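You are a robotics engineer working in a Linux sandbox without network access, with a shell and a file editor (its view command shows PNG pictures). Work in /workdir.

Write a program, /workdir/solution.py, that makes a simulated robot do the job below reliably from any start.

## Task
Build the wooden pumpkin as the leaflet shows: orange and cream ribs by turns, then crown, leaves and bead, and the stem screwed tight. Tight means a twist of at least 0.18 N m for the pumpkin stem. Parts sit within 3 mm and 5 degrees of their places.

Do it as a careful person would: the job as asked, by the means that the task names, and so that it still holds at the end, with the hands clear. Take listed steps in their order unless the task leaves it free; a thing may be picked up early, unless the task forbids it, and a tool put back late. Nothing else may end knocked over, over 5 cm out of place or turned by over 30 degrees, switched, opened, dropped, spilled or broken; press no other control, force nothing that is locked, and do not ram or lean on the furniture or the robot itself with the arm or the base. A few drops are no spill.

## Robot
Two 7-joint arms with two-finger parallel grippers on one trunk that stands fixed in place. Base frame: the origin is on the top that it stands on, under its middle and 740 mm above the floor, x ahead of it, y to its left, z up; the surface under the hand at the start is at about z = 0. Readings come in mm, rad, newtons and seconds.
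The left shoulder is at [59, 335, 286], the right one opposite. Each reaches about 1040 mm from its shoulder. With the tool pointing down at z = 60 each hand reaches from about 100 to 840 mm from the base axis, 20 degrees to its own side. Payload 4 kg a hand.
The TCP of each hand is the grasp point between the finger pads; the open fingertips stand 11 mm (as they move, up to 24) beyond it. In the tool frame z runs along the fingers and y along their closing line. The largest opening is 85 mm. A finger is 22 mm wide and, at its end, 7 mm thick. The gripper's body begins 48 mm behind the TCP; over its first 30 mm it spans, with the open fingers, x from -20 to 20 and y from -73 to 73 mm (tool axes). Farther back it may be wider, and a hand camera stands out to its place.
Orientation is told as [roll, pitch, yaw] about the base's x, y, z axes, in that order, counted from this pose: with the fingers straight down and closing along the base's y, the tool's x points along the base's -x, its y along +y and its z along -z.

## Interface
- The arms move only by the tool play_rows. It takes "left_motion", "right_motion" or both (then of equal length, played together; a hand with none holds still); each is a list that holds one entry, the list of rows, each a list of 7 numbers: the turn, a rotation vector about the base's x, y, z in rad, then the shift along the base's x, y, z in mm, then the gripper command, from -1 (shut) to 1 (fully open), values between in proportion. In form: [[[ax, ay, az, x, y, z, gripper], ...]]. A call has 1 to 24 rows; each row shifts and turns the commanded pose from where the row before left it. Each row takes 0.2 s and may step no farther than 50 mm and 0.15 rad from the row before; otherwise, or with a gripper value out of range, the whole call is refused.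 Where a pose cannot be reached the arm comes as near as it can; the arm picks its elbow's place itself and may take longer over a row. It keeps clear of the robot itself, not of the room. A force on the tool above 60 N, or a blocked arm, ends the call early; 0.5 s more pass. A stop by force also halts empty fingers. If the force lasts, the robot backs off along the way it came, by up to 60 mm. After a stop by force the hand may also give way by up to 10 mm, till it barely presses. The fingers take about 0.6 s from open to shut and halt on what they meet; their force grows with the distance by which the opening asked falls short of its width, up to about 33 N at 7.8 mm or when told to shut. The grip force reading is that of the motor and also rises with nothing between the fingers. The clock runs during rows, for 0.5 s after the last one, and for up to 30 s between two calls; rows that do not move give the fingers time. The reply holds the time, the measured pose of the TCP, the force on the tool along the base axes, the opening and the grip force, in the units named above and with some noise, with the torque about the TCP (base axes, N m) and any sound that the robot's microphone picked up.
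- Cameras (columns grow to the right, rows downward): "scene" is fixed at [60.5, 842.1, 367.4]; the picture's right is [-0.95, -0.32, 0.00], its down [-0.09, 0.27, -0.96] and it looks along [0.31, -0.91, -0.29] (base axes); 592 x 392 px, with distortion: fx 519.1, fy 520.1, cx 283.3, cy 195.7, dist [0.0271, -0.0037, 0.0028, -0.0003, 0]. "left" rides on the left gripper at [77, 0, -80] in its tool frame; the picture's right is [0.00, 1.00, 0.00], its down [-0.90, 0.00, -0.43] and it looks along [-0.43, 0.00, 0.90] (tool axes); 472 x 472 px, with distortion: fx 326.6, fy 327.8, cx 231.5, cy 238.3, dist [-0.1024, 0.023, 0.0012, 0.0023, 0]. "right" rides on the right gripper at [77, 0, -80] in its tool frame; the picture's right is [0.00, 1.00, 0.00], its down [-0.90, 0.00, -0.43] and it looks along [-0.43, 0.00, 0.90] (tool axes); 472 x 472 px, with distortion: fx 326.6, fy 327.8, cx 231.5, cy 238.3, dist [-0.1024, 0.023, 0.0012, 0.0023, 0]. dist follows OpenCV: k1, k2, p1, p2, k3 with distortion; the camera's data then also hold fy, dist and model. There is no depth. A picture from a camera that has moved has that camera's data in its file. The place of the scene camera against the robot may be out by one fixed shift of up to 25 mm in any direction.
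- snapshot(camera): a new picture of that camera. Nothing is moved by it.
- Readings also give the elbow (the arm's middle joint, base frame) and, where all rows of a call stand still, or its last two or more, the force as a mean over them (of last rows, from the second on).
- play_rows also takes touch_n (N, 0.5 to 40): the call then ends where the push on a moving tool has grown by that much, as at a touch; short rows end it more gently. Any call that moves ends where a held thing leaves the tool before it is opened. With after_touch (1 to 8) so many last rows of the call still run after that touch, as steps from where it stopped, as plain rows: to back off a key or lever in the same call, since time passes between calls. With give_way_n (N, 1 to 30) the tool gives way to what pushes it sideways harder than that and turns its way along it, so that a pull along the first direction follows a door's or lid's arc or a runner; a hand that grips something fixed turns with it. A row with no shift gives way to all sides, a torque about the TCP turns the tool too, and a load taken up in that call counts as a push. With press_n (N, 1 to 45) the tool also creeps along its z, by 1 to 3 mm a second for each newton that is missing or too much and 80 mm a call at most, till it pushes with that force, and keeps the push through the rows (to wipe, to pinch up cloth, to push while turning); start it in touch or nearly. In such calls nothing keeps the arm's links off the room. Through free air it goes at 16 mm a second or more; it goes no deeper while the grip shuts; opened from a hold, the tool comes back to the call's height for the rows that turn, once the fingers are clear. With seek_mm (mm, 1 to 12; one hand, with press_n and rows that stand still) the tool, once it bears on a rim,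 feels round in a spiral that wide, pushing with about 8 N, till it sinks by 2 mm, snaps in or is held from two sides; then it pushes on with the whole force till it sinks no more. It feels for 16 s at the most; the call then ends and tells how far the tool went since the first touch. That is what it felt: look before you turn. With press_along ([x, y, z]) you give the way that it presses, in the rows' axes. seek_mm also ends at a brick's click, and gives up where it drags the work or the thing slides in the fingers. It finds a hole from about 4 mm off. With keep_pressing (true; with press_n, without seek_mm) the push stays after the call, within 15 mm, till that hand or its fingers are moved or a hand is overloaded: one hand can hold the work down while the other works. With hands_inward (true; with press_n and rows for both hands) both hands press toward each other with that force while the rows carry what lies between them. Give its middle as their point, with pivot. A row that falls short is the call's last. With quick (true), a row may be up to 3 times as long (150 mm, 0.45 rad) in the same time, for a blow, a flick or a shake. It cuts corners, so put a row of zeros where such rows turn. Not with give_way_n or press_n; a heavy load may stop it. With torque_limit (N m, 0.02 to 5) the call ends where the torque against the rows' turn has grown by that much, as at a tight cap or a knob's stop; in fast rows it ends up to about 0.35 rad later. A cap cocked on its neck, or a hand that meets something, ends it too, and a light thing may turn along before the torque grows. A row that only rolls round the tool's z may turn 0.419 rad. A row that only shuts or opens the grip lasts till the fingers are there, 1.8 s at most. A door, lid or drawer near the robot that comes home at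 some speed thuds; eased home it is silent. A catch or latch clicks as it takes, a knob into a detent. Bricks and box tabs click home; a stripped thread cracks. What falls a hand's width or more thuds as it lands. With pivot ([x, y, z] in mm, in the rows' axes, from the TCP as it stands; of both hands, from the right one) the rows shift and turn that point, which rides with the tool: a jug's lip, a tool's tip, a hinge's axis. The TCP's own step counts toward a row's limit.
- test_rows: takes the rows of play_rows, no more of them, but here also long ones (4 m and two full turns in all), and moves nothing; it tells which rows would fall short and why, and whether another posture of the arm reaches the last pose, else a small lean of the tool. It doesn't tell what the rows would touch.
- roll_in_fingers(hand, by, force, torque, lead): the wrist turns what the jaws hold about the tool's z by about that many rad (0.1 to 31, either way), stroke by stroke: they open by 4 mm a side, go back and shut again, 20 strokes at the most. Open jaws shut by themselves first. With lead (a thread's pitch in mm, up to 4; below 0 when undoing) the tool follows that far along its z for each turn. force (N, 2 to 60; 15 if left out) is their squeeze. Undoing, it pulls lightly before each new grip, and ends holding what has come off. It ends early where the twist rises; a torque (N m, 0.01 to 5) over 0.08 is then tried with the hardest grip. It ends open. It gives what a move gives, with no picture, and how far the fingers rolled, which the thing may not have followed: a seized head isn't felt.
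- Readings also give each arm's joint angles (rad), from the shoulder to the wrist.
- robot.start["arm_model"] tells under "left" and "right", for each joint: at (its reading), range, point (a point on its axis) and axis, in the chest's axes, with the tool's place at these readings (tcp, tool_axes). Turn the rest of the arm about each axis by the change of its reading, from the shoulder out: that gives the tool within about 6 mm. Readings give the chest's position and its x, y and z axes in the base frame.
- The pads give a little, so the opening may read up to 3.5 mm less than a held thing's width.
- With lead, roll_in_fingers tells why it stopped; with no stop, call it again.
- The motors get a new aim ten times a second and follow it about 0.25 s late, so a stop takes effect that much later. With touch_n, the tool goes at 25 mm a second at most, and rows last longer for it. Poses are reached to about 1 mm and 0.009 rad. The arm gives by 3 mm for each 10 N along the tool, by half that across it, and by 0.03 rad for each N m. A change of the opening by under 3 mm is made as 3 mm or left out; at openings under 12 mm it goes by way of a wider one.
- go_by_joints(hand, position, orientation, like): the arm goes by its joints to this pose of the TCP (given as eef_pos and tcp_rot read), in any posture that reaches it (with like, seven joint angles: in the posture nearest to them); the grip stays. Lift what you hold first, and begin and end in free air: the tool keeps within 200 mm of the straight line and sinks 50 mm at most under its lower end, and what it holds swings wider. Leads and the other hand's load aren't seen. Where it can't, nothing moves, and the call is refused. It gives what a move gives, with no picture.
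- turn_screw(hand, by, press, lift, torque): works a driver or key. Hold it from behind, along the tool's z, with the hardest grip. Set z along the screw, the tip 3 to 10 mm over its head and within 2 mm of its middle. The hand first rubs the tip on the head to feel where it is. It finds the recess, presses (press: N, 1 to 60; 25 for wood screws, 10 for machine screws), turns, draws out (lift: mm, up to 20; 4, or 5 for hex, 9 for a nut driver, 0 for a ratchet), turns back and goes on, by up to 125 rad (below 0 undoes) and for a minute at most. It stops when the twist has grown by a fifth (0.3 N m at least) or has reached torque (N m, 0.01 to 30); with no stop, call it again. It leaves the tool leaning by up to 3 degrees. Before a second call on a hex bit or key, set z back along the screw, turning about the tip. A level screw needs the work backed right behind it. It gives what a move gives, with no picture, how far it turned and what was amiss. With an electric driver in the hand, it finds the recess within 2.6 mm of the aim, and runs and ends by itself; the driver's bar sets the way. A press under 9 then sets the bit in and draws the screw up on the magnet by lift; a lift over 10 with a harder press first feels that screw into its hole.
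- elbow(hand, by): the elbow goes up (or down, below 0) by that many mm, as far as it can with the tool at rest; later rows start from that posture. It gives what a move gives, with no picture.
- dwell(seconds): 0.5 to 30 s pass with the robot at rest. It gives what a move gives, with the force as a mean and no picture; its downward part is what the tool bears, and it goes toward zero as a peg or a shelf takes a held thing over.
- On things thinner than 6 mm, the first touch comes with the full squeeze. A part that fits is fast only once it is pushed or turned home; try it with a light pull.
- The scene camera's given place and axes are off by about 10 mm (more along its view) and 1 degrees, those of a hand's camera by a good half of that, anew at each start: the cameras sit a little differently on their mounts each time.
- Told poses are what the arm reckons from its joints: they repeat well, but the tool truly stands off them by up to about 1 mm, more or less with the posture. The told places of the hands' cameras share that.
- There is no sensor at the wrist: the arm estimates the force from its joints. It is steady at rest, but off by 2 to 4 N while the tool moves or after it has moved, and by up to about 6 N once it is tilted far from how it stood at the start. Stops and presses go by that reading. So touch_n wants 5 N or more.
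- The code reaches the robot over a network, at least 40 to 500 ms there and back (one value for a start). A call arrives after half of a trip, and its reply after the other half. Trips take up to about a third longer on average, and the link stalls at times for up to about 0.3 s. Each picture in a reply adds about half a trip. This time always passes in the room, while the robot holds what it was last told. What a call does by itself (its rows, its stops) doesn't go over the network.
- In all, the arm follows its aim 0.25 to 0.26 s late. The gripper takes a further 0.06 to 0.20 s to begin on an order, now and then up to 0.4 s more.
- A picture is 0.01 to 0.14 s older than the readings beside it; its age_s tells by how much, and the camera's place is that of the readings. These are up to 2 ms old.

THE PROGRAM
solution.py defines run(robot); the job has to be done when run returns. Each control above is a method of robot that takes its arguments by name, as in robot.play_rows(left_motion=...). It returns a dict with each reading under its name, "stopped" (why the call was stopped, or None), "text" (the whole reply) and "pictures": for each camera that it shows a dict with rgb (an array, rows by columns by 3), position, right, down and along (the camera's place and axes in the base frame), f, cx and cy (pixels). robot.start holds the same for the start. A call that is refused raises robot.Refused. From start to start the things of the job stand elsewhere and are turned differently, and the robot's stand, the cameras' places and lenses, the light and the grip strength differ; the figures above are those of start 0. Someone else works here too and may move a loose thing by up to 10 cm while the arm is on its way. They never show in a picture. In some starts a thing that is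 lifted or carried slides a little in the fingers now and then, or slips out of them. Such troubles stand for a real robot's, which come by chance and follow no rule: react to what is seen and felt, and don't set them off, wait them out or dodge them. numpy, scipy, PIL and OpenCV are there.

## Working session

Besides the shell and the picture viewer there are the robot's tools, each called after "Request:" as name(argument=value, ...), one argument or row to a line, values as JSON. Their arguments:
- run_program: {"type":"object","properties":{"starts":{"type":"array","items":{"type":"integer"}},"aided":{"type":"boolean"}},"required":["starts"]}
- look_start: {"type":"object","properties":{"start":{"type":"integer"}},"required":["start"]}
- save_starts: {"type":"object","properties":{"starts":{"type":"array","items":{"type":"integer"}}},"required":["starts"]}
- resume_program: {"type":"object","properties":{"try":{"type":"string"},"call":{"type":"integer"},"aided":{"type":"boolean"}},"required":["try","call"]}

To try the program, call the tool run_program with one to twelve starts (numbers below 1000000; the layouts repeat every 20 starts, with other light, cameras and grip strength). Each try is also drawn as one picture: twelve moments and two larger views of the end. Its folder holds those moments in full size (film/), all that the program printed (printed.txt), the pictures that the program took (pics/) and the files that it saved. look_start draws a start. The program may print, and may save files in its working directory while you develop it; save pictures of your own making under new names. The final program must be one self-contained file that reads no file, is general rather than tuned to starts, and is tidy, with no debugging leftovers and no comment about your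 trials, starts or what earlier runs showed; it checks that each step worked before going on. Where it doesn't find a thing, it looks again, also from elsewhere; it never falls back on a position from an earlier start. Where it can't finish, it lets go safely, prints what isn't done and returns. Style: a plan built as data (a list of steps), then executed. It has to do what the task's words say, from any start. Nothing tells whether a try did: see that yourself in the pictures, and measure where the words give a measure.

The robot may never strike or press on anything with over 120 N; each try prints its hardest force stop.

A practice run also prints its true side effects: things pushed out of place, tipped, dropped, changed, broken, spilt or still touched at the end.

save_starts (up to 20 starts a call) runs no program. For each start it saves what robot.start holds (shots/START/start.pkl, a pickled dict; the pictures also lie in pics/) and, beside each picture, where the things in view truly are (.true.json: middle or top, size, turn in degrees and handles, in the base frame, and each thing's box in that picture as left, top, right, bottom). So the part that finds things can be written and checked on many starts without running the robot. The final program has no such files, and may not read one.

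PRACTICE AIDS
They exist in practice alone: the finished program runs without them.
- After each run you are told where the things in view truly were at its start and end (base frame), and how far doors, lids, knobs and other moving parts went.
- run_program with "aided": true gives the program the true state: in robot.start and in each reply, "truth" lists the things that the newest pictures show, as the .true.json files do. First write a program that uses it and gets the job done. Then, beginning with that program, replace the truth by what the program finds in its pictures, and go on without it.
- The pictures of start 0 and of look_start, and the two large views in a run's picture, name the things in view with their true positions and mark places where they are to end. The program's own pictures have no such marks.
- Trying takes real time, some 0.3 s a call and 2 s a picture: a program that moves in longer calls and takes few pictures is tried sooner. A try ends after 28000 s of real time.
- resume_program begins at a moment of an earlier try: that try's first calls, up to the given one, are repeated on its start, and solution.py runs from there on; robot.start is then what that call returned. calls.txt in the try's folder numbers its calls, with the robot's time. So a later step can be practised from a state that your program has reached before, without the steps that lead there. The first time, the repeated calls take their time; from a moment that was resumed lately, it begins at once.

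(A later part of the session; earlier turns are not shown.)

```bash
cd /workdir; cat src/a_geometry.py src/b_kit.py
```

```text
"""Builds the wooden pumpkin: ribs by turns, then crown, leaves, bead and the stem screwed tight.

All lengths are in mm, all poses are 4 x 4 matrices in the robot's base frame.
"""
import itertools
from collections import namedtuple
from contextlib import suppress
from copy import copy
from functools import lru_cache, partial

import cv2
import numpy as np
from numpy import radians
from numpy.linalg import inv, norm
from scipy.interpolate import CubicSpline
from scipy.ndimage import gaussian_filter1d
from scipy.optimize import least_squares
from scipy.sparse.csgraph import dijkstra
from scipy.spatial.transform import Rotation


class Failed(Exception):
    """Something that was tried did not work."""


class Lost(Failed):
    """A thing is not where it was thought to be."""

    def __init__(self, thing):
        super().__init__(f"the {thing.name} is not where it was")
        self.thing = thing


# ------------------------------------------------------------------ geometry

def shift(x=0.0, y=0.0, z=0.0):
    pose = np.eye(4)
    pose[:3, 3] = x, y, z
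    return pose


def turn(x=0.0, y=0.0, z=0.0):
    """The pose that a rotation vector stands for."""
    pose = np.eye(4)
    pose[:3, :3] = cv2.Rodrigues(np.array([x, y, z], float))[0]
    return pose


def nudge(change):
    """A shift and a rotation vector, six numbers, as a pose."""
    return shift(*change[:3]) @ turn(*change[3:])


def flat(x, y, yaw, z=0.0):
    return shift(x, y, z) @ turn(z=yaw)


def yaw_of(pose):
    return np.arctan2(pose[1, 0], pose[0, 0])


def turn_between(start, end):
    """The rotation vector, in base axes, that leads from one pose to the other."""
    return Rotation.from_matrix(end[:3, :3] @ start[:3, :3].T).as_rotvec()


def apart(first, second):
    """How far two poses differ, a turn counting as the way of a point 100 mm out."""
    return norm((first - second)[:3, 3]) + 100 * norm(first[:3, :3] - second[:3, :3]) / np.sqrt(2)


def carry(pose, points):
    """The points as they lie after a pose, or after each of a stack of poses."""
    points = np.asarray(points, float)
    if pose.ndim == 2:
        return points @ pose[:3, :3].T + pose[:3, 3]
    return points @ pose[:, :3, :3].transpose(0, 2, 1) + pose[:, None, :3, 3]


def unit(vectors):
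    return vectors / np.maximum(norm(vectors, axis=-1, keepdims=True), 1e-9)


def wrap(angle):
    return (angle + np.pi) % (2 * np.pi) - np.pi


def circle(radius, corners=48):
    angles = np.arange(corners) * 2 * np.pi / corners
    return radius * np.column_stack([np.cos(angles), np.sin(angles)])


def oblong(x0, x1, y0, y1):
    return np.array([[x0, y0], [x1, y0], [x1, y1], [x0, y1]], float)


def anticlockwise(outline):
    outline = np.asarray(outline, float)
    return outline if cv2.contourArea(outline.astype(np.float32), True) > 0 else outline[::-1]


# Points on edges, each with its direction, the normals of the two faces that meet there,
# and whether it lies on the rim of a (dark) hole.
Edges = namedtuple("Edges", "point along face other_face rim")


def edge_points(starts, ends, face, other_face, rim=False, spacing=2.5):
    counts = np.maximum(1, np.round(norm(ends - starts, axis=1) / spacing)).astype(int)
    edge = np.repeat(np.arange(len(starts)), counts)
    part = np.concatenate([(np.arange(n) + 0.5) / n for n in counts])[:, None]
    return Edges(starts[edge] + part * (ends - starts)[edge], unit(ends - starts)[edge],
                 face[edge], other_face[edge], np.full(len(edge), rim))


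def join_edges(several):
    return Edges(*(np.concatenate(column) for column in zip(*several)))


class Solid:
    """An outline drawn out along z. The levels are heights or pairs of height and scale."""

    def __init__(self, outline, levels, holes=(), frame=np.eye(4)):
        self.outline = anticlockwise(outline)
        self.heights, self.scales = np.array([(z, 1.0) if np.isscalar(z) else z for z in levels], float).T
        self.holes = [anticlockwise(hole) for hole in holes]
        self.frame, self.inverse = frame, inv(frame)
        self.low = np.append(self.outline.min(0), self.heights[0])
        self.high = np.append(self.outline.max(0), self.heights[-1])
        self.cell = max(0.25, (self.high - self.low)[:2].max() / 300)
        self.corner = self.low[:2] - 20 * self.cell
        inside = np.zeros(((self.high - self.low)[1::-1] / self.cell).astype(int) + 41, np.uint8)
        cv2.fillPoly(inside, [np.round((self.outline - self.corner) / self.cell).astype(np.int32)], 1)
        self.field = self.cell * (cv2.distanceTransform(1 - inside, cv2.DIST_L2, 5)
                                  - cv2.distanceTransform(inside, cv2.DIST_L2, 5) + inside)

    def moved(self, pose):
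        solid = copy(self)
        solid.frame, solid.inverse = pose @ self.frame, inv(pose @ self.frame)
        return solid

    def distance(self, local):
        """Signed distance of points given in the solid's own frame."""
        z = local[..., 2]
        scale = np.interp(z, self.heights, self.scales)
        cells = (local[..., :2] / scale[..., None] - self.corner) / self.cell
        held = np.clip(cells, 0, np.array(self.field.shape[::-1]) - 1)
        index = np.round(held).astype(int)
        across = scale * (self.field[index[..., 1], index[..., 0]] + self.cell * norm(cells - held, axis=-1))
        beyond = np.maximum(self.heights[0] - z, z - self.heights[-1])
        return np.where((across > 0) & (beyond > 0), np.hypot(across, beyond), np.maximum(across, beyond))

    def blocks(self, points, eye, margin):
        """Which of the points the solid hides from the eye (both in the solid's own frame)."""
        way = eye - points
        way = np.where(np.abs(way) < 1e-6, 1e-6, way)
        room = max(margin, 0.0)
        first, last = (self.low - room - points) / way, (self.high + room - points) / way
        enter = np.maximum(np.minimum(first, last).max(1), 0)
        leave = np.minimum(np.maximum(first, last).min(1), 1)
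        hidden = leave > enter
        steps = enter[hidden, None] + (leave - enter)[hidden, None] * np.linspace(0.02, 0.98, 24)
        rays = points[hidden, None] + steps[..., None] * way[hidden, None]
        hidden[hidden] = self.distance(rays).min(1) < margin
        return hidden

    def edges(self):
        rings = np.array([np.column_stack([self.outline * scale, np.full(len(self.outline), z)])
                          for z, scale in zip(self.heights, self.scales)])
        ahead = np.roll(rings, -1, axis=1)
        sides = unit(np.cross((ahead - rings)[:-1], rings[1:] - rings[:-1]))
        up = np.broadcast_to([0.0, 0.0, 1.0], rings[0].shape)
        faces = [-up, *sides, up]
        found = [edge_points(rings[k], ahead[k], faces[k], faces[k + 1]) for k in range(len(rings))]
        found += [edge_points(rings[k], rings[k + 1], sides[k], np.roll(sides[k], 1, axis=0), spacing=1.5)
                  for k in range(len(sides))]
        for hole in self.holes:
            ring = np.column_stack([hole, np.full(len(hole), self.heights[-1])])
            ahead = np.roll(ring, -1, axis=0)
            up = np.broadcast_to([0.0, 0.0, 1.0], ring.shape)
            found.append(edge_points(ring, ahead, up, unit(np.cross(up, ahead - ring)), True, 2.0))
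        point, along, face, other_face, rim = join_edges(found)
        axes = self.frame[:3, :3].T
        return Edges(carry(self.frame, point), along @ axes, face @ axes, other_face @ axes, rim)


def block(x0, x1, y0, y1, z0, z1, **more):
    return Solid(oblong(x0, x1, y0, y1), [z0, z1], **more)


class Shape:
    """A rigid thing made of solids, with a thinned-out set of points on it for clearance checks."""

    def __init__(self, *solids, spacing=8.0):
        self.solids = solids
        self.edges = join_edges([solid.edges() for solid in solids])
        outer = self.edges.point[~self.edges.rim]
        self.points = outer[np.unique(np.round(outer / spacing), axis=0, return_index=True)[1]]
        self.low, self.high = outer.min(0), outer.max(0)
        self.middle = (self.low + self.high) / 2

    def distance(self, pose, points, within=60.0):
        """Distance of the points from the thing at this pose, exact up to the given size."""
        local = carry(inv(pose), points)
        result = norm(np.maximum(0, np.maximum(self.low - local, local - self.high)), axis=-1)
        near = result < within
        if near.any():
            result[near] = np.min([solid.distance(carry(solid.inverse, local[near])) for solid in self.solids], 0)
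        return result

    def hides(self, pose, points, eye, margin):
        hidden = np.zeros(len(points), bool)
        for solid in self.solids:
            into = solid.inverse @ inv(pose)
            hidden |= solid.blocks(carry(into, points), carry(into, eye), margin)
        return hidden


# ------------------------------------------------------------------ the shapes of the kit and of the hand

def curve(knots, count):
    knots = np.array(knots, float)
    run = np.append(0, np.cumsum(norm(np.diff(knots, axis=0), axis=1)))
    return CubicSpline(run, knots)(np.linspace(0, run[-1], count))


def slots(inner, outer, width):
    return [oblong(inner, outer, -width / 2, width / 2) @ turn(z=k * SLOT_ANGLE)[:2, :2].T for k in range(10)]


def leaf(blade):
    """A leaf: a round eye with the hole at the origin, and the blade along x."""
    blade = curve(blade, 22)
    angles = np.linspace(1, -1, 30) * (np.pi - np.arctan2(blade[0, 1], blade[0, 0]))
    eye = norm(blade[0]) * np.column_stack([-np.cos(angles), np.sin(angles)])
    outline = np.vstack([blade[:0:-1], eye, blade[1:-1] * [1, -1]])
    return Shape(Solid(outline, [0, 8], [circle(HOLE, 16)]), spacing=5)


SLOT_ANGLE = np.pi / 5
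HOLE = 4.3
ROD_TOP = 184.0
UPRIGHT = turn(x=np.pi / 2)
BASE = Shape(Solid(circle(70, 120), [0, 8]), Solid(circle(68, 120), [8, 24], slots(42.7, 57.3, 6.6)),
             Solid(circle(11, 24), [24, 108]),
             Solid(circle(36, 60), [108, 120], slots(18.7, 31.3, 6.6)),
             Solid(circle(4, 16), [120, ROD_TOP]))

# A rib's frame is that of the base when the rib sits in the slots on the x axis.
RIB_OUTLINE = np.vstack([
    [(40, 24), (43.1, 24), (43.1, 16.7), (44.4, 15.3), (55.8, 15.3), (57.1, 16.7), (57.1, 24)],
    curve([(59.2, 24), (72.8, 32.9), (85.2, 46.5), (93.8, 63.4), (98.1, 85.6), (95.1, 107.8), (84.5, 128.2),
           (69.4, 140.8), (53.3, 143.3), (43.5, 140.8), (36.7, 134)], 50),
    [(16.4, 134), (16.4, 120.2), (19.2, 120.2), (19.2, 114.7), (20.5, 113.4), (29.8, 113.4), (31.1, 114.7), (31.1, 120.2)],
    curve([(47.6, 120.3), (57.6, 121), (67.6, 114.5), (75, 103.1), (78.4, 85.4), (75.1, 65.9), (66.3, 51.3),
           (53.6, 41.7), (40, 39.3)], 40)])
RIB = Shape(Solid(RIB_OUTLINE, [-3, 3], frame=UPRIGHT), spacing=6)
RIB_TABS = np.array([[25.1, 0, 113.4], [50.1, 0, 15.3]])

RACK_SEATS = [shift(0, 42 * k, -9.7) for k in range(-2, 3)]
RACK = Shape(block(3.3, 74.5, -105.3, 105.3, 0, 14), block(3.3, 15, -105.3, 105.3, 14, 97),
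             block(3.3, 34.5, -105.3, 105.3, 97, 110), block(29, 51, -127, 127, 0, 4))
FULL_RACK = Shape(*RACK.solids[:3], *(RIB.solids[0].moved(seat) for seat in RACK_SEATS))

CROWN = Shape(Solid(circle(33.1, 72), [0, 12], [circle(HOLE, 16)]), spacing=5)
LARGE_LEAF = leaf([(7.7, 10.5), (14.2, 15.6), (20.8, 18.7), (28.4, 20), (37.9, 18.9), (47.4, 15), (56.8, 9.2), (66.6, 0)])
SMALL_LEAF = leaf([(8.4, 10.1), (14.2, 13.4), (22.7, 15.1), (32.2, 13.1), (41.7, 8), (50.5, 0)])
BEAD = Shape(Solid(circle(14, 36), [(0, 0.9), (3.5, 0.975), (7, 1), (10.5, 0.975), (14, 0.9)], [circle(HOLE, 16)]), spacing=5)
STEM = Shape(Solid(circle(16.1, 6), [(0, 1), (24.5, 0.753), (42.2, 0.78), (45.1, 0.65)]), spacing=5)

# The leaflet on its stand: the origin is the middle of its front edge, and x points to its back.
LEAFLET_SIZE = (420.0, 150.0, 268.0)
LEAFLET = Shape(Solid([(0, 0), (195, 0), (195, 6), (150, 6), (155, 268), (145, 268)], [-212, 212], frame=UPRIGHT))

TRUNK = Shape(Solid(circle(49, 16), [0, 55]), block(-32, 32, -32, 32, 55, 88), block(-112, 72, -26, 26, 85, 106),
              Solid(circle(18, 12), [0, 700], frame=shift(2, 0, 100) @ turn(y=-0.235)),
              block(-190, 30, -120, 120, 780, 1050))


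def fingertip(width):
    """How far the fingertips stand beyond the TCP at this opening."""
    return np.sqrt(57.15 ** 2 - (width / 2 - 5.7) ** 2) - 32.8


@lru_cache(maxsize=None)
def finger_shape(width):
    tip, gap = fingertip(width), width / 2
    knuckle = (64 + 0.14 * width, -66 - 0.35 * width)
    solids = [block(-20, 20, -43, 43, -105, -48)]
    for side in (turn(), turn(z=np.pi)):
        across = side @ turn(z=np.pi / 2) @ UPRIGHT
        solids += [Solid([(-11, tip - 38), (11, tip - 38), (11, tip - 3), (8, tip), (-8, tip), (-11, tip - 3)],
                         [gap, gap + 7.2], frame=side @ UPRIGHT),
                   block(-8, 8, gap + 7, gap + 14, tip - 42, tip - 6, frame=side),
                   Solid([(gap + 1, tip - 42), (gap + 28, tip - 42), (gap + 34, tip - 52), knuckle, (30, -90),
                          (max(1, 0.3 * gap), -60)], [-19, 19], frame=across)]
    return Shape(*solids)


@lru_cache(maxsize=None)
def hand_shape(width):
    return Shape(*finger_shape(width).solids, Solid(circle(39, 12), [-200, -105]), block(-57, -30, -19, 19, -125, -86),
                 block(35, 84, -45, 45, -170, -138), block(62, 102, -15, 15, -119, -85), spacing=7)
```

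```bash
cd /workdir; cat src/c_vision.py
```

```text
# ------------------------------------------------------------------ pictures and edge fitting

class View:
    """One picture, with the camera's pose as told and the mounting error found for that camera."""

    def __init__(self, picture, mounting=np.eye(4), hiding=()):
        self.rgb = picture["rgb"].astype(np.float32)
        self.told = np.eye(4)
        axes = np.column_stack([picture[name] for name in ("right", "down", "along")])
        self.told[:3, :3] = Rotation.from_matrix(axes).as_matrix()
        self.told[:3, 3] = picture["position"]
        self.pose = self.told @ mounting
        self.focal = np.array([picture["f"], picture.get("fy", picture["f"])])
        self.centre = np.array([picture["cx"], picture["cy"]])
        self.dist = picture.get("dist", np.zeros(5))
        self.size = np.array(self.rgb.shape[1::-1])
        self.hiding = list(hiding)
        self.smooth = cv2.GaussianBlur(self.rgb, (0, 0), 0.7)

    def pixels(self, points, pose=None):
        """Where points of the base frame show; those out of sight land far outside the picture."""
        pose = self.pose if pose is None else pose
        local = (points - pose[:3, 3]) @ pose[:3, :3]
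        depth = np.maximum(local[..., 2], 1e-3)
        x, y = np.clip(local[..., 0] / depth, -1.3, 1.3), np.clip(local[..., 1] / depth, -1.3, 1.3)
        k1, k2, p1, p2, k3 = self.dist
        r2 = x * x + y * y
        gain = 1 + r2 * (k1 + r2 * (k2 + r2 * k3))
        bent = np.stack([x * gain + 2 * p1 * x * y + p2 * (r2 + 2 * x * x),
                         y * gain + 2 * p2 * x * y + p1 * (r2 + 2 * y * y)], -1)
        return np.where(local[..., 2:] > 1, self.centre + self.focal * bent, -1000.0)

    def shows(self, pixels, border=0.0):
        return ((pixels >= border) & (pixels <= self.size - 1 - border)).all(-1)

    def sample(self, image, pixels):
        """The image's values at an array (rows, columns, 2) of pixel places."""
        return cv2.remap(image, pixels.astype(np.float32), None, cv2.INTER_LINEAR, borderMode=cv2.BORDER_REPLICATE)


def visible_edges(view, shape, pose, others):
    """The shape's outline and hole rims in this view: points (own frame), outward pixel normals, rim flags."""
    edges, eye = shape.edges, view.pose[:3, 3]
    sight = unit(carry(inv(pose), eye) - edges.point)
    facing, other_facing = (sight * edges.face).sum(1), (sight * edges.other_face).sum(1)
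    keep = np.where(edges.rim, facing > 0.3, (facing > 0) != (other_facing > 0))
    point, along, face, other_face, rim = (column[keep] for column in edges)
    placed = carry(pose, point)
    pixels = view.pixels(placed)
    keep = view.shows(pixels, 8) & ~shape.hides(pose, placed, eye, -0.6)
    lifted = placed + 3.0 * unit(eye - placed)
    for other, other_pose in [*others, *view.hiding]:
        keep[keep] = ~other.hides(other_pose, lifted[keep], eye, 1.5)
    tangent = view.pixels(carry(pose, point + 0.5 * along)) - pixels
    keep &= norm(tangent, axis=1) > 0.25 * 0.5 * view.focal[0] / norm(eye - placed, axis=1)
    normal = unit(tangent[:, ::-1] * [1, -1])
    outward = np.where(rim[:, None], other_face, unit(face + other_face))
    normal *= np.sign(((view.pixels(carry(pose, point + 0.5 * outward)) - pixels) * normal).sum(1))[:, None]
    return point[keep], normal[keep], rim[keep]


def edge_strength(step, rim):
    """How well a colour step (outside less inside) stands for an edge: holes must be the darker side."""
    light = step.mean(-1)
    return np.where(rim, np.maximum(-light, 0), np.sqrt(0.35 * light ** 2 + ((step - light[..., None]) ** 2).sum(-1)))


def best_pose(view, shape, poses, others, blur=1.5):
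    """Of poses that lie close together, the one whose outline meets the most edges in the picture."""
    point, normal, rim = visible_edges(view, shape, poses[len(poses) // 2], others)
    if len(point) < 12:
        return poses[len(poses) // 2]
    some = slice(None, None, max(1, len(point) // 300))
    point, normal, rim = point[some], normal[some], rim[some]
    image = cv2.GaussianBlur(view.rgb, (0, 0), blur)
    pixels = view.pixels(carry(poses, point))
    step = view.sample(image, pixels + blur * normal) - view.sample(image, pixels - blur * normal)
    strength = edge_strength(step, rim)
    return poses[(strength / (strength + 10)).sum(1).argmax()]


Matches = namedtuple("Matches", "point pixel normal weight reach tried")


def match_edges(view, shape, pose, others, within):
    """For each visible edge point, the picture's nearest strong edge within so many mm (or two pixels) across it."""
    point, normal, rim = visible_edges(view, shape, pose, others)
    if not len(point):
        return Matches(point, normal, normal, np.zeros(0), np.zeros(0), 0)
    placed = carry(pose, point)
    pixels = view.pixels(placed)
    reach = np.clip(within * view.focal[0] / norm(placed - view.pose[:3, 3], axis=1), 2, 14)[:, None]
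    offsets = np.arange(-reach.max() - 1.5, reach.max() + 1.51, 0.25)
    lines = pixels[:, None] + offsets[:, None] * normal[:, None]
    aside = normal[:, None, ::-1] * [0.8, -0.8]
    profile = sum(view.sample(view.smooth, lines + k * aside) for k in (-1, 0, 1)) / 3
    strength = edge_strength(4 * gaussian_filter1d(profile, 2.0, axis=1, order=1, mode="nearest"), rim[:, None])
    peaks = (strength >= np.roll(strength, 1, 1)) & (strength > np.roll(strength, -1, 1)) & (np.abs(offsets) <= reach)
    best = (peaks * strength * np.exp(-0.7 * (offsets / reach) ** 2)).argmax(1).clip(1, len(offsets) - 2)
    rows = np.arange(len(point))
    before, top, after = (strength[rows, best + k] for k in (-1, 0, 1))
    offset = offsets[best] + 0.125 * (before - after) / np.minimum(before - 2 * top + after, -1e-6)
    found = peaks[rows, best] & (top > 2.0)
    weight = top / (top + 5.0)
    return Matches(point[found], (pixels + offset[:, None] * normal)[found], normal[found],
                   weight[found], reach[found, 0], len(point))


def misfit(view, pose, matches, camera=None):
    """Pixel distances between the matched edges and the model at this pose."""
    return ((view.pixels(carry(pose, matches.point), camera) - matches.pixel) * matches.normal).sum(1)


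Fit = namedtuple("Fit", "pose share count")


def fit_pose(views, shape, pose, spread, others=(), axes=None, stages=(3.0, 2.0, 1.0, 0.0)):
    """Moves a shape till its edges meet those in the pictures.

    spread gives the expected error along and about the axes (the base's, through the shape's middle,
    unless a frame is given); zero keeps that freedom fixed. The result tells which share of the
    visible edge was found, and at how many points.
    """
    spread = np.asarray(spread, float)
    free = spread > 0
    axes = shift(*carry(pose, shape.middle)) if axes is None else axes
    start = inv(axes) @ pose

    def posed(amounts):
        change = np.zeros(6)
        change[free] = amounts * spread[free]
        return axes @ nudge(change) @ start

    def errors(amounts):
        moved = posed(amounts)
        return np.concatenate([4.0 * found.weight / found.reach * misfit(view, moved, found) for view, found in matched]
                              + [np.repeat(amounts, 9) / 3])

    amounts = np.zeros(free.sum())
    for within in stages:
        matched = [(view, match_edges(view, shape, posed(amounts), others, within)) for view in views]
        if free.any():
            amounts = least_squares(errors, amounts, loss="cauchy", max_nfev=25).x
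    pose = posed(amounts)
    close = sum(int((np.abs(misfit(view, pose, found)) < 1.2).sum()) for view, found in matched)
    return Fit(pose, close / max(1, sum(found.tried for _, found in matched)), close)
```

```bash
cd /workdir; cat src/e_arm.py src/f_grasps.py src/g_hand.py
```

```text
# ------------------------------------------------------------------ arms, obstacles and free ways

class Arm:
    """The kinematics of one arm. Postures are planned with the elbow straight above the arm's line."""

    def __init__(self, model, chest):
        rest, points, axes = chest.copy(), [], []
        for angle, point, axis in zip(model["at"], np.array(model["point"]), unit(np.array(model["axis"]))):
            points.append(carry(rest, point))
            axes.append(rest[:3, :3] @ axis)
            rest = rest @ shift(*point) @ turn(*(-angle * axis)) @ shift(*-point)
        self.shoulder = np.append(points[0][:2], points[1][2])
        self.lengths = np.diff([points[1][2], points[3][2], points[5][2], carry(rest, model["tcp"])[2]])
        self.signs = np.sign(np.sum(axes, axis=1))
        self.tool_turn = np.eye(4)
        self.tool_turn[:3, :3] = Rotation.from_matrix(rest[:3, :3] @ np.transpose(model["tool_axes"])).as_matrix()
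        self.low, self.high = np.sort(np.array(model["range"]) * self.signs[:, None], axis=1).T
        self.low[3], self.low[5] = 0.3, 0.2

    def forward(self, joints):
        """Tool poses, elbows and wrists for a stack of postures."""
        upper = Rotation.from_euler("ZYZ", joints[:, :3])
        lower = upper * Rotation.from_euler("YZ", joints[:, 3:5])
        hand = lower * Rotation.from_euler("YZ", joints[:, 5:])
        elbow = self.shoulder + upper.apply([0, 0, self.lengths[0]])
        wrist = elbow + lower.apply([0, 0, self.lengths[1]])
        poses = np.tile(np.eye(4), (len(joints), 1, 1))
        poses[:, :3, :3] = hand.as_matrix()
        poses[:, :3, 3] = wrist + hand.apply([0, 0, self.lengths[2]])
        return poses @ self.tool_turn, elbow, wrist

    def inverse(self, poses):
        """Postures for a stack of tool poses, and how many rad each keeps from the joints' ends."""
        upper, lower, hand = self.lengths
        reach = poses[:, :3, 3] - hand * poses[:, :3, 2] - self.shoulder
        cosine = ((reach ** 2).sum(1) - upper ** 2 - lower ** 2) / (2 * upper * lower)
        bend = np.arccos(np.clip(cosine, -1, 1))
        heading = np.arctan2(reach[:, 1], reach[:, 0])
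        lean = (np.arctan2(norm(reach[:, :2], axis=1), reach[:, 2])
                - np.arctan2(lower * np.sin(bend), upper + lower * np.cos(bend)))
        forearm = Rotation.from_euler("ZY", np.column_stack([heading, lean + bend])).as_matrix()
        rest = forearm.transpose(0, 2, 1) @ poses[:, :3, :3] @ self.tool_turn[:3, :3].T
        joints = np.column_stack([heading, lean, 0 * lean, bend, np.arctan2(rest[:, 1, 2], rest[:, 0, 2]),
                                  np.arccos(np.clip(rest[:, 2, 2], -1, 1)), np.arctan2(rest[:, 2, 1], -rest[:, 2, 0])])
        return joints, self.slack(joints)

    def slack(self, joints):
        return (np.minimum(joints - self.low, self.high - joints) - [0.2, 0, 0, 0, 0.3, 0.02, 0.15]).min(-1)

    def links(self, joints):
        """Tool poses, and the middles of balls (LINK_RADII) that cover the arm from the shoulder on."""
        poses, elbow, wrist = self.forward(joints)
        flange = poses[:, :3, 3] - 200 * poses[:, :3, 2]
        spans = [(self.shoulder, elbow, 8), (elbow, wrist, 6), (wrist, flange, 3)]
        return poses, np.stack([a + (b - a) * k / n for a, b, n in spans for k in range(1, n + 1)], 1)


LINK_RADII = np.array([52.0] * 7 + [60.0] + [50.0] * 5 + [52.0] + [42.0] * 3)
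NO_POINTS = np.zeros((0, 3))

# What is around an arm: shapes with their poses, and the links of the other arm.
Around = namedtuple("Around", "shapes links")


class Thing:
    """Something on the bench. Its place is its pose on its support: the bench (None), a thing or a hand."""

    def __init__(self, name, shape, colour, grasps=(), restings=(np.eye(4),)):
        self.name, self.shape, self.colour, self.grasps, self.restings = name, shape, colour, grasps, restings
        self.place = self.support = None

    def put(self, place, support=None):
        self.place, self.support = place, support

    @property
    def pose(self):
        if self.place is None or self.support is None:
            return self.place
        return None if self.support.pose is None else self.support.pose @ self.place

    @property
    def middle(self):
        return carry(self.pose, self.shape.middle)


class Room:
    """What the arms must keep clear of."""

    def __init__(self, arms, things):
        self.things = things
        self.fixed = [(TRUNK, np.eye(4))] + [(Shape(Solid(circle(49, 16), [0, arm.shoulder[2] + 50])),
                                              shift(*arm.shoulder[:2])) for arm in arms]
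        self.wall = None

    def on(self, support):
        return [thing for thing in self.things if thing.support is support]

    def placed(self, without=()):
        """Shapes and poses of the things that stand at a known place."""
        return [(thing.shape, thing.pose) for thing in self.things if thing.pose is not None
                and thing not in without and (thing.support is None or thing.support in self.things)]

    def whole(self, thing):
        """The shape of a thing together with all that sits on it."""
        if not self.on(thing):
            return thing.shape
        return Shape(*thing.shape.solids,
                     *(solid.moved(part.place) for part in self.on(thing) for solid in part.shape.solids))

    def distance(self, points, obstacles, within):
        """Distance of points from the obstacles and the wall."""
        result = np.full(points.shape[:-1], 1e3) if self.wall is None else self.wall[3] - points @ self.wall[:3]
        low, high = points.reshape(-1, 3).min(0), points.reshape(-1, 3).max(0)
        for shape, pose in obstacles:
            middle = carry(pose, shape.middle)
            if norm(middle - np.clip(middle, low, high)) < norm(shape.high - shape.middle) + within:
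                result = np.minimum(result, shape.distance(pose, points, within))
        return result

    def clearance(self, arm, joints, width, around, load=NO_POINTS):
        """The room round arm, hand and the load's points in each of these postures; big parts must leave more."""
        poses, links = arm.links(joints)
        hand = hand_shape(round(width)).points
        spare = np.append(np.interp(-hand[:, 2], [0, 45, 110], [0, 3, 8]), np.zeros(len(load)))
        points = carry(poses, np.vstack([hand, load]))
        strayed = np.stack([carry(turn(z=lag), links[:, 7] - arm.shoulder) for lag in (-0.7, 0.7)], 1) + arm.shoulder
        rooms = [points[..., 2] + 8 - 2 * spare,
                 self.distance(points, around.shapes, 40) - spare,
                 self.distance(points, self.fixed, 40) - 6,
                 norm(points[:, ::5, None] - links[:, None, :6], axis=-1) - LINK_RADII[0] - 5,
                 np.minimum(self.distance(links, around.shapes, 100), links[..., 2]) - LINK_RADII - 12,
                 self.distance(links[:, 3:], self.fixed, 100) - LINK_RADII[3:] - 10,
                 self.distance(strayed, [], 100) - LINK_RADII[7],
                 norm(points[:, ::5, None] - around.links, axis=-1) - LINK_RADII - 22,
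                 norm(links[:, :, None] - around.links, axis=-1) - LINK_RADII - LINK_RADII[:, None] - 25]
        return np.min([room.reshape(len(joints), -1).min(1) for room in rooms], 0)


def joint_way(start, end):
    """How far it is between postures, each joint counting by how much it swings the hand."""
    return norm((end - start) * [1.5, 1.5, 1, 1.2, 1, 1, 0.4], axis=-1)


def joint_line(start, end, step=0.06):
    return np.linspace(start, end, 2 + int(joint_way(start, end) / step))


def pose_line(corners, step=12.0):
    """Poses along straight lines through these corner poses."""
    poses = [corners[0]]
    for start, end in zip(corners, corners[1:]):
        rotation, way = turn_between(start, end), end[:3, 3] - start[:3, 3]
        count = 1 + int(max(norm(way) / step, norm(rotation) / 0.08))
        for part in np.arange(1, count + 1) / count:
            pose = turn(*(part * rotation)) @ start
            pose[:3, 3] = start[:3, 3] + part * way
            poses.append(pose)
    return np.array(poses)


def stopovers(arm, start, goal):
    """Postures that a way may lead through: above, behind and beside both ends, and scattered high between them."""
    poses, _, wrists = arm.forward(np.array([start, goal]))
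    raised = np.array([shift(*(pull * (arm.shoulder - wrist)[:2]), up) @ pose @ shift(z=-back)
                       for pose, wrist in zip(poses, wrists) for pull in (0.0, 0.15, -0.15)
                       for up, back in ((70, 0), (0, 70), (150, 0), (70, 90), (260, 0))])
    beside = np.array([shift(*way, 35) @ pose for pose in poses for way in circle(55, 6)])
    joints, slack = arm.inverse(np.vstack([raised, beside]))
    chance = np.random.default_rng(0).uniform(size=(60, 7))
    scattered = start + (goal - start) * chance[:, :1]
    scattered[:, 0] += 1.4 * (chance[:, 1] - 0.5)
    scattered[:, 1] = chance[:, 2] * 0.9 - 0.3
    scattered[:, 3] = 1.1 + 0.9 * chance[:, 3] - 0.8 * scattered[:, 1]
    scattered[:, 4] *= chance[:, 4]
    scattered[:, 5] = np.minimum(np.pi - scattered[:, 1] - scattered[:, 3], 1.9)
    scattered[:, 6] = start[6] + (goal - start)[6] * chance[:, 6]
    return np.vstack([joints[slack > 0], scattered[arm.slack(scattered) > 0]])


def free_way(arm, start, goal, clearance, margin):
    """Corner postures of a clear way between two postures, or None. Near its ends it may have less room."""
    corners = np.vstack([start, goal, stopovers(arm, start, goal)])
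    first, last = clearance(corners[:2]) - 1.5

    def clear(joints):
        needed = np.minimum(first + 25 * joint_way(start, joints), last + 25 * joint_way(goal, joints))
        return clearance(joints) > np.minimum(needed, margin)

    @lru_cache(maxsize=None)
    def passable(one, other):
        line = joint_line(corners[one], corners[other])
        return all(clear(line[k::4]).all() for k in (2, 0, 1, 3) if k < len(line))

    if passable(0, 1):
        return corners[:2]
    corners = corners[clear(corners)]
    lengths = joint_way(corners[:, None], corners) + 0.3
    for _ in range(400):
        before, route = dijkstra(lengths, indices=1, return_predecessors=True)[1], [0]
        if before[0] < 0:
            break
        while route[-1] != 1:
            route.append(before[route[-1]])
        blocked = next((leg for leg in zip(route, route[1:]) if not passable(*leg)), None)
        if blocked is None:
            return corners[route]
        lengths[blocked] = lengths[blocked[::-1]] = np.inf
    return None


# ------------------------------------------------------------------ ways to hold each part

# A grasp: the tool's pose in the part's frame, the opening before and the width in the grip, a cost,
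# and whether a part that is held like this can be fitted to the pumpkin.
Grasp = namedtuple("Grasp", "pose opening width cost fits")
DOWN = np.diag([-1.0, 1.0, -1.0, 1.0])
FLIPS = (np.eye(4), turn(z=np.pi))
LEANS = (0, 10, -10, 20, -20, 30, -30, 40, -40)

# How a rib and the stem lie on the bench.
RIB_LYING = [shift(z=3) @ turn(x=side * np.pi / 2) @ shift(-68, 0, -80) for side in (1, -1)]
STEM_LYING = shift(z=13) @ turn(y=radians(94)) @ shift(z=-22.5)


def edge_grasp(pose, x, y, heading, width, lean, flip, cost=0.0, fits=True):
    """Takes a thing that lies at this pose by its edges, around the point x, y, fingertips just off the top."""
    lean = radians(lean)
    corner = shift(x, y, 1.0) @ turn(z=heading) @ shift(x=-np.clip(12 * lean, -2, 2)) @ turn(y=lean)
    tool = corner @ shift(x=-np.clip(40 * lean, -8.5, 8.5)) @ DOWN @ shift(z=-fingertip(width)) @ flip
    return Grasp(inv(pose) @ tool, min(85, width + 20), width, cost + (lean / 0.3) ** 2, fits)


def rib_grasps():
    """By the faces at the top of the arch, leaning in the rib's plane; or across the band, as it lies flat."""
    grasps = [Grasp(shift(68, 0, 126) @ turn(y=radians(lean)) @ DOWN @ shift(z=-12) @ flip, 20, 6,
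                    (lean / 20) ** 2 + 1.5 * (flip is FLIPS[0]), True)
              for lean in (0, 10, -10, 20, -20, 30, 40) for flip in FLIPS]
    for pose in RIB_LYING:
        for x, z, slope in ((88.2, 85.5, 90), (84.4, 64.6, 70), (75.7, 48.9, 51), (63.2, 37.3, 35)):
            along = pose[:3, :3] @ [np.cos(radians(slope)), 0, np.sin(radians(slope))]
            grasps += [edge_grasp(pose, *carry(pose, (x, 0, z))[:2], np.arctan2(along[1], along[0]), 21, lean, flip, 1, False)
                       for lean in LEANS[:7] for flip in FLIPS]
    return grasps


def disc_grasps(width):
    return [edge_grasp(np.eye(4), 0, 0, radians(heading), width, lean, FLIPS[0])
            for heading in range(0, 360, 12) for lean in LEANS]


def leaf_grasps(shape):
    """Across the blade, or at some angle across the eye."""
    outline = shape.solids[0].outline
    widest = outline[outline[:, 1].argmax()]
    holds = [(widest[0] - 2, 0, 2 * widest[1], 0.0)]
    holds += [(-3 * np.cos(heading), heading, 27, 2.0) for heading in radians([0, 15, -15])]
    return [edge_grasp(np.eye(4), x, 0, heading, width, lean, flip, cost)
            for x, heading, width, cost in holds for lean in LEANS for flip in FLIPS]


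def stem_grasps():
    """Along its axis, to screw it on; or from the side, leaning far enough to stand it up."""
    grasps = [Grasp(flat(0, 0, radians(heading), 24) @ DOWN @ shift(z=-fingertip(22)), 42, 22, 0.0, True)
              for heading in range(0, 360, 60)]
    return grasps + [edge_grasp(STEM_LYING, 10 - 0.17 * lean, 0, 0, 22, lean, flip, abs(lean) / 15 - (lean / 17) ** 2, False)
                     for lean in (*LEANS, 45, 50, 55, 60) for flip in FLIPS]


def rod_grasps():
    """By the smooth part of the rod."""
    return [Grasp(flat(0, 0, radians(heading), 155) @ turn(y=radians(lean)) @ DOWN @ shift(z=-8), 32, 8, (lean / 20) ** 2, False)
            for heading in range(0, 360, 30) for lean in (0, 20, -20)]


# ------------------------------------------------------------------ driving one hand

class Hand:
    """One arm with its gripper and its camera. The aim is the pose that the arm was last told to take."""

    def __init__(self, robot, side):
        self.robot, self.side = robot, side
        self.arm = Arm(robot.start["arm_model"][side], shift(*robot.start["chest position"]))
        self.note(robot.start)
        self.aim, self.opening, self.load, self.grasp = self.pose, self.width, None, None
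        self.camera = inv(self.pose) @ View(robot.start["pictures"][side]).told
        self.mounting, self.calibrated, self.rest = np.eye(4), False, None

    def note(self, reply):
        reading = {key.partition("_")[2]: value for key, value in reply.items() if key.startswith(self.side)}
        self.pose = shift(*reading["eef_pos"])
        self.pose[:3, :3] = Rotation.from_euler("xyz", reading["tcp_rot"]).as_matrix() @ DOWN[:3, :3]
        self.width, self.joints, self.elbow = reading["width"], reading["joint angles"], np.array(reading["elbow"])
        self.force, self.moment = np.array(reading["wrist_force"]), np.array(reading["moment"])
        self.reply = reply
        return reply["stopped"]

    @property
    def posture(self):
        return self.arm.inverse(self.pose[None])[0][0]

    def rows(self, poses):
        command = float(np.clip(self.opening / 42.5 - 1, -1, 1))
        return [[*turn_between(start, end).tolist(), *(end - start)[:3, 3].tolist(), command]
                for start, end in zip([self.aim, *poses], poses)]

    def play(self, poses, **options):
        """Goes through these poses, one a row. Tells why it stopped early, if it did."""
        for first in range(0, len(poses), 24):
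            some = poses[first:first + 24]
            stopped = self.note(self.robot.play_rows(**{self.side + "_motion": [self.rows(some)]}, **options))
            if stopped:
                line = pose_line([self.aim, *some], 0.2)
                nearest = min(line, key=lambda pose: apart(pose, self.pose))
                self.aim = nearest if apart(nearest, self.pose) < 3 else self.pose
                return stopped
            self.aim = some[-1] if apart(some[-1], self.pose) < 8 else self.pose
        return None

    def move(self, *corners, step=20.0, **options):
        return self.play(pose_line([self.aim, *corners], step)[1:], **options)

    def glide(self, *corners, **options):
        """A move that is meant to meet nothing."""
        if stopped := self.move(*corners, **options):
            raise Failed(stopped)

    def grip(self, opening):
        self.opening = opening
        self.play([self.aim])

    def follow(self, way):
        """Goes along straight lines in joint space through these postures."""
        poses = []
        for start, end in zip(way, way[1:]):
            line = self.arm.forward(joint_line(start, end, 0.008))[0]
            rows = np.cumsum([0] + [max(norm((b - a)[:3, 3]) / 40, norm(turn_between(a, b)) / 0.125)
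                                    for a, b in zip(line, line[1:])])
            marks = np.linspace(0, rows[-1], 2 + int(rows[-1]))
            poses += [line[np.abs(rows - mark).argmin()] for mark in marks]
        return self.play(poses)

    @property
    def twisted(self):
        """Whether the arm has strayed from the kind of posture that the plans reckon with."""
        return abs(self.joints[2]) > 1.4 or norm(self.arm.forward(self.posture[None])[1][0] - self.elbow) > 170

    def swing_to(self, pose):
        """Goes to a pose high in free air by the joints, ending with the elbow up."""
        angles = Rotation.from_matrix(pose[:3, :3] @ DOWN[:3, :3]).as_euler("xyz")
        like = self.arm.inverse(pose[None])[0][0] * self.arm.signs
        self.note(self.robot.go_by_joints(hand=self.side, position=pose[:3, 3].tolist(),
                                          orientation=angles.tolist(), like=like.tolist()))
        self.aim = pose if apart(pose, self.pose) < 5 else self.pose

    def wait(self, seconds=0.5):
        self.note(self.robot.dwell(seconds=seconds))

    def look(self):
        self.wait()
        picture = self.robot.snapshot(camera=self.side)["pictures"][self.side]
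        return View(picture, self.mounting, [(finger_shape(round(self.width)), self.pose)])
```

```bash
cd /workdir; cat src/h_moving.py src/i_watching.py
```

```text
# ------------------------------------------------------------------ the shop, and moving about in it

class Shop:
    """The robot, the kit and what is known of where everything is."""

    def __init__(self, robot):
        self.robot = robot
        self.hands = [Hand(robot, side) for side in ("left", "right")]
        self.working = self.hands[0]
        things = [Thing("base", BASE, "walnut", rod_grasps()), Thing("leaflet", LEAFLET, "paper"),
                  Thing("crown", CROWN, "walnut", disc_grasps(66)), Thing("bead", BEAD, "cream", disc_grasps(28)),
                  Thing("large leaf", LARGE_LEAF, "green", leaf_grasps(LARGE_LEAF)),
                  Thing("small leaf", SMALL_LEAF, "yellow", leaf_grasps(SMALL_LEAF)),
                  Thing("stem", STEM, "bark", stem_grasps(), [STEM_LYING, np.eye(4)])]
        for colour in ("orange", "cream"):
            things.append(rack := Thing(f"{colour} rack", RACK, colour))
            for number, seat in enumerate(RACK_SEATS, 1):
                things.append(rib := Thing(f"{colour} rib {number}", RIB, colour, rib_grasps(), RIB_LYING))
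                rib.put(seat, rack)
        self.things = {thing.name: thing for thing in things}
        self.base = self.things["base"]
        self.room = Room([hand.arm for hand in self.hands], things)

    def other(self, hand):
        return self.hands[hand is self.hands[0]]

    def around(self, hand, without=(), posture=None):
        """What a hand must keep clear of. The other arm rests, unless it holds something or has a posture given."""
        other = self.other(hand)
        if posture is None:
            posture = other.posture if other.load and other.load not in without else other.rest
        (tool,), (links,) = other.arm.links(posture[None])
        shapes = self.room.placed(without) + [(hand_shape(round(other.width)), tool)]
        if other.load and other.load not in without:
            shapes.append((other.load.shape, tool @ other.load.place))
        return Around(shapes, links)


def choose_rests(shop):
    """Gives each arm a folded posture, as far to its own side as the wall allows."""
    for hand in shop.hands:
        outward, around = np.sign(hand.arm.shoulder[1]), Around([], np.full((len(LINK_RADII), 3), 1e4))
        poses = np.array([flat(*hand.arm.shoulder[:2], outward * radians(heading)) @ flat(270, 0, outward * np.pi / 2, 430)
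                          @ DOWN for heading in (60, 45, 30, 15, 0, -15, -30)])
        postures = hand.arm.inverse(poses)[0]
        room = shop.room.clearance(hand.arm, postures, 85, around)
        hand.rest = postures[np.argmax(room > min(room.max() - 5, 35))]


def carried_points(hand):
    """Points in the tool's frame that stand for the load, as it is and after sliding a little."""
    if hand.load is None:
        return np.array([[0, side * hand.width / 2, 42.0] for side in (-1, 0, 1)])
    points = carry(hand.load.place, hand.load.shape.points)
    return np.vstack([points, points[::3] + [0, 0, 10]])


def go(shop, hand, goal):
    """Takes the hand by a clear way to a posture, with the other arm where it is."""
    around, load = shop.around(hand, posture=shop.other(hand).posture), carried_points(hand)
    clearance = partial(shop.room.clearance, hand.arm, width=hand.width, around=around, load=load)
    for tries_left in (3, 2, 1, 0):
        if apart(hand.pose, hand.arm.forward(goal[None])[0][0]) < 5:
            return
        ways = (free_way(hand.arm, hand.posture, goal, clearance, margin) for margin in (20, 11, 5))
        way = next((way for way in ways if way is not None), None)
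        if way is None or not tries_left:
            raise Failed(f"the {hand.side} hand has no clear way")
        if stopped := hand.follow(way):
            raise Failed(stopped)


def rest(shop, hand):
    go(shop, hand, hand.rest)
    if hand.twisted:
        with suppress(shop.robot.Refused):
            hand.swing_to(hand.aim)


def travel(shop, hand, pose):
    """Takes the hand to a pose. The other arm first gets out of the way, unless it holds something."""
    if shop.other(hand).load is None:
        rest(shop, shop.other(hand))
        shop.working = hand
    if hand.twisted and hand.load is None:
        rest(shop, hand)
    go(shop, hand, hand.arm.inverse(pose[None])[0][0])


def room_along(shop, hand, corners, width, around, load=NO_POINTS):
    """The clearance of a hand that goes straight through these poses; below zero if it can't."""
    joints, slack = hand.arm.inverse(pose_line(corners, 15.0))
    if slack.min() < 0 or np.abs(np.diff(joints, axis=0)).max(initial=0) > 0.6:
        return -1.0
    return shop.room.clearance(hand.arm, joints, width, around, load).min()


def effort(hand, poses):
    """How awkward each of these poses is for the hand, infinite if it is out of reach; and the postures."""
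    joints, slack = hand.arm.inverse(poses)
    stretch = norm(poses[:, :2, 3] - hand.arm.shoulder[:2], axis=1)
    lowest = carry(poses, [(102, 0, -85), (-57, 0, -86), (0, 0, -200)])[..., 2].min(1)
    return np.where((slack > 0.02) & (lowest > 9), 4 * np.maximum(0.3 - slack, 0) + (np.maximum(stretch - 400, 0) / 200) ** 2, np.inf), joints


VIEW_LEANS = np.array([(forward, aside) for _ in range(18) for forward in (-40, -20, 0, 20, 40) for aside in (-20, 0, 20)])
VIEW_TURNS = np.array([turn(z=radians(20 * (k // 15))) @ turn(radians(aside), radians(forward)) @ DOWN
                       for k, (forward, aside) in enumerate(VIEW_LEANS)])


def leaning(lean=(0, 0), unlike=()):
    """The wish for a view with the tool leaning about so, and from another side than in the given views."""
    def cost(cameras):
        likeness = [np.exp(-(norm(cameras[:, :3, :3] - view.told[:3, :3], axis=(1, 2)) / 1.2) ** 2) for view in unlike]
        return norm(VIEW_LEANS - lean, axis=1) / 15 + 2.5 * sum(likeness)
    return cost


def look_at(shop, point, distance, wish=leaning(), hands=None, without=()):
    """Takes a picture of a point from a clear place, with a free hand."""
    options = []
    for hand in hands or [hand for hand in shop.hands if hand.load is None]:
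        cameras, poses = VIEW_TURNS @ hand.camera, VIEW_TURNS.copy()
        eyes = point - distance * cameras[:, :3, :3] @ unit(np.array([0, -0.15, 1]))
        poses[:, :3, 3] = eyes - cameras[:, :3, 3]
        costs, joints = effort(hand, poses)
        costs += wish(cameras) + 0.5 * joint_way(joints, hand.posture) + (hand is not shop.working)
        options += [(costs[k], hand, poses[k], eyes[k]) for k in np.nonzero(np.isfinite(costs))[0]]
    spots, best = point + np.array([(0, 0, 8), (25, 0, 8), (-25, 0, 8), (0, 25, 8), (0, -25, 8)]), None
    for cost, hand, pose, eye in sorted(options, key=lambda option: option[0]):
        if best and cost > best[0]:
            break
        screens = shop.room.placed(without) + shop.room.fixed
        cost += 6 * np.any([shape.hides(place, spots, eye, 2.0) for shape, place in screens], 0).mean()
        if not best or cost < best[0]:
            if room_along(shop, hand, [pose], hand.width, shop.around(hand), carried_points(hand)) > 15:
                best = cost, hand, pose
    if best is None:
        raise Failed("no hand can look there")
    travel(shop, best[1], best[2])
    return best[1].look()


# ------------------------------------------------------------------ measuring where things are

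def family(shop, thing):
    return [thing, *shop.room.on(thing)]


def in_the_way(shop, thing):
    """Everything else that may hide a thing."""
    held = [(hand.load.shape, hand.load.pose) for hand in shop.hands if hand.load not in (None, thing)]
    held += [(finger_shape(round(hand.width)), hand.pose) for hand in shop.hands if hand.load is thing]
    return shop.room.placed(family(shop, thing)) + shop.room.fixed + held


def nearby_poses(pose, middle, reach, swing):
    """Poses on the bench within reach of this one and turned by up to swing; the middle one is the pose itself."""
    centre = carry(pose, middle)
    steps = np.linspace(-reach, reach, 2 * int(reach / 1.5) + 1)
    turns = np.array([shift(*centre) @ turn(z=angle) @ shift(*-centre) @ pose
                      for angle in np.linspace(-swing, swing, 2 * int(swing / 0.045) + 1)])
    return (np.array([shift(x, y) for x in steps for y in steps])[:, None] @ turns).reshape(-1, 4, 4)


def fit_on_bench(shop, thing, view, spread, reach=0.0, swing=0.0):
    """Fits a thing that rests on the bench to a picture, first searching that far round its last known pose."""
    shape, others, pose = shop.room.whole(thing), in_the_way(shop, thing), thing.pose
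    if shape is not thing.shape or thing is shop.base:
        pose = flat(*pose[:2, 3], yaw_of(pose))
    if reach:
        pose = best_pose(view, shape, nearby_poses(pose, shape.middle, reach, swing), others)
    return fit_pose([view], shape, pose, spread, others)


def seen(fit):
    return fit.share > 0.5 and fit.count >= 25


def calibrate(shop, hand):
    """Finds how the hand's camera sits on its mount, from pictures of the base from several sides."""
    base, views, poses = shop.base, [], []
    hand.grip(85)
    for lean, distance in [((0, 0), 290), ((-20, 0), 250), ((0, 20), 240), ((20, 0), 250), ((0, -20), 290), ((-20, 0), 240)]:
        view = look_at(shop, carry(base.pose, (0, 0, 60)), distance, leaning(lean, views), [hand], family(shop, base))
        fit = fit_on_bench(shop, base, view, (8, 8, 8, 0.02, 0.02, 0.1), 20, SLOT_ANGLE / 2)
        if not seen(fit):
            raise Failed("the base is not where it was")
        views.append(view)
        poses.append(fit.pose @ turn(z=SLOT_ANGLE * round(wrap(yaw_of(base.pose) - yaw_of(fit.pose)) / SLOT_ANGLE)))
        base.put(flat(*poses[-1][:2, 3], yaw_of(poses[-1])))
    shape, others = shop.room.whole(base), in_the_way(shop, base)
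    matches = [match_edges(view, shape, pose, others, 0) for view, pose in zip(views, poses)]

    def errors(guess):
        pose, mounting = base.pose @ flat(*guess[:3]), nudge(guess[3:])
        return np.concatenate([found.weight * misfit(view, pose, found, view.told @ mounting)
                               for view, found in zip(views, matches)] + [guess[3:] / [10, 10, 10, 0.02, 0.02, 0.02]])

    guess = np.zeros(9)
    for tolerance in (5.0, 0.6):
        result = least_squares(errors, guess, loss="soft_l1", f_scale=tolerance, x_scale="jac")
        guess = result.x
    if np.quantile(np.abs(result.fun), 0.8) > 1.0:
        raise Failed("the pictures of the base do not agree")
    base.put(base.pose @ flat(*guess[:3]))
    hand.mounting, hand.calibrated = nudge(guess[3:]), True


def measure(shop, thing, view):
    """Takes the pose of a thing on the bench from a close picture."""
    if thing.shape in (BASE, RACK):
        fit = fit_on_bench(shop, thing, view, (3, 3, 1, 0.003, 0.003, 0.05))
    elif thing.shape in (CROWN, BEAD):
        fit = fit_on_bench(shop, thing, view, (3, 3, 0, 0, 0, 0), 8)
    else:
        fit = fit_on_bench(shop, thing, view, (3, 3, 0, 0, 0, 0.1), 8, 0.15)
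    log("   measure", thing.name, round(fit.share, 2), fit.count, (inv(thing.pose) @ fit.pose)[:3, 3], 1000 * turn_between(thing.pose, fit.pose))
    if not seen(fit):
        raise Lost(thing)
    thing.put(fit.pose)


def fit_in_hand(shop, hand, view, spread, search=False):
    """Fits the hand's load to a picture; the search covers the ways in which it can slide between the pads."""
    thing, pads = hand.load, hand.pose @ shift(z=fingertip(hand.width) - 8)
    pose, others = thing.pose, in_the_way(shop, thing)
    if search:
        slides = itertools.product(np.linspace(-12, 12, 17), np.linspace(-12, 12, 17), np.linspace(-0.24, 0.24, 17))
        poses = pads @ np.array([shift(x, 0, z) @ turn(y=angle) for x, z, angle in slides]) @ inv(pads) @ pose
        pose = best_pose(view, thing.shape, poses, others)
    fit = fit_pose([view], thing.shape, pose, spread, others, pads)
    change = inv(pads) @ fit.pose @ inv(thing.pose) @ pads
    log("   hold", thing.name, round(fit.share, 2), fit.count, change[:3, 3], 1000 * turn_between(np.eye(4), change), "width", hand.width, true_offset(shop, hand, fit.pose))
    return fit


def edge_on(hand):
    """Whether the hand holds a rib by its faces, so that its own camera sees only the rib's edge."""
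    return hand.load.shape is RIB and abs(hand.load.place[1, 1]) > 0.9


def check_hold(shop, hand, view):
    """Corrects the load's pose in the fingers from the hand's own picture. Tells whether that was enough."""
    thing = hand.load
    if edge_on(hand):
        fit = fit_in_hand(shop, hand, view, (2, 1, 2, 0.003, 0, 0.003))
        place = inv(hand.pose) @ fit.pose
        slid = (place - thing.place)[[0, 2], 3]
        if not seen(fit) or norm(slid) > 2.2:
            return False
        place[[0, 2], 3] -= slid
    else:
        fit = fit_in_hand(shop, hand, view, (2, 1, 1, 0.015, 0.04, 0.05))
        if fit.share < 0.75:
            searched = fit_in_hand(shop, hand, view, (3, 1, 3, 0.015, 0.1, 0.1), True)
            fit = max(fit, searched, key=lambda either: either.share)
        if not seen(fit):
            return False
        place = inv(hand.pose) @ fit.pose
    thing.put(place, hand)
    return True


def look_from_side(shop, hand):
    """Measures the load's pose in the fingers with the other hand's camera."""
    thing, other = hand.load, shop.other(hand)
    view = look_at(shop, thing.middle, 230, lambda cameras: 8 - 8 * np.abs(cameras[:, :3, 2] @ hand.pose[:3, 1]), [other])
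    hand.wait()
    fit = fit_in_hand(shop, hand, view, (3, 0.7, 3, 0, 0.1, 0), True)
    if not seen(fit):
        raise Failed(f"the {thing.name} is not to be seen in the fingers")
    place = inv(hand.pose) @ fit.pose
    place[1, 3] = thing.place[1, 3]
    thing.put(place, hand)
    rest(shop, other)
```

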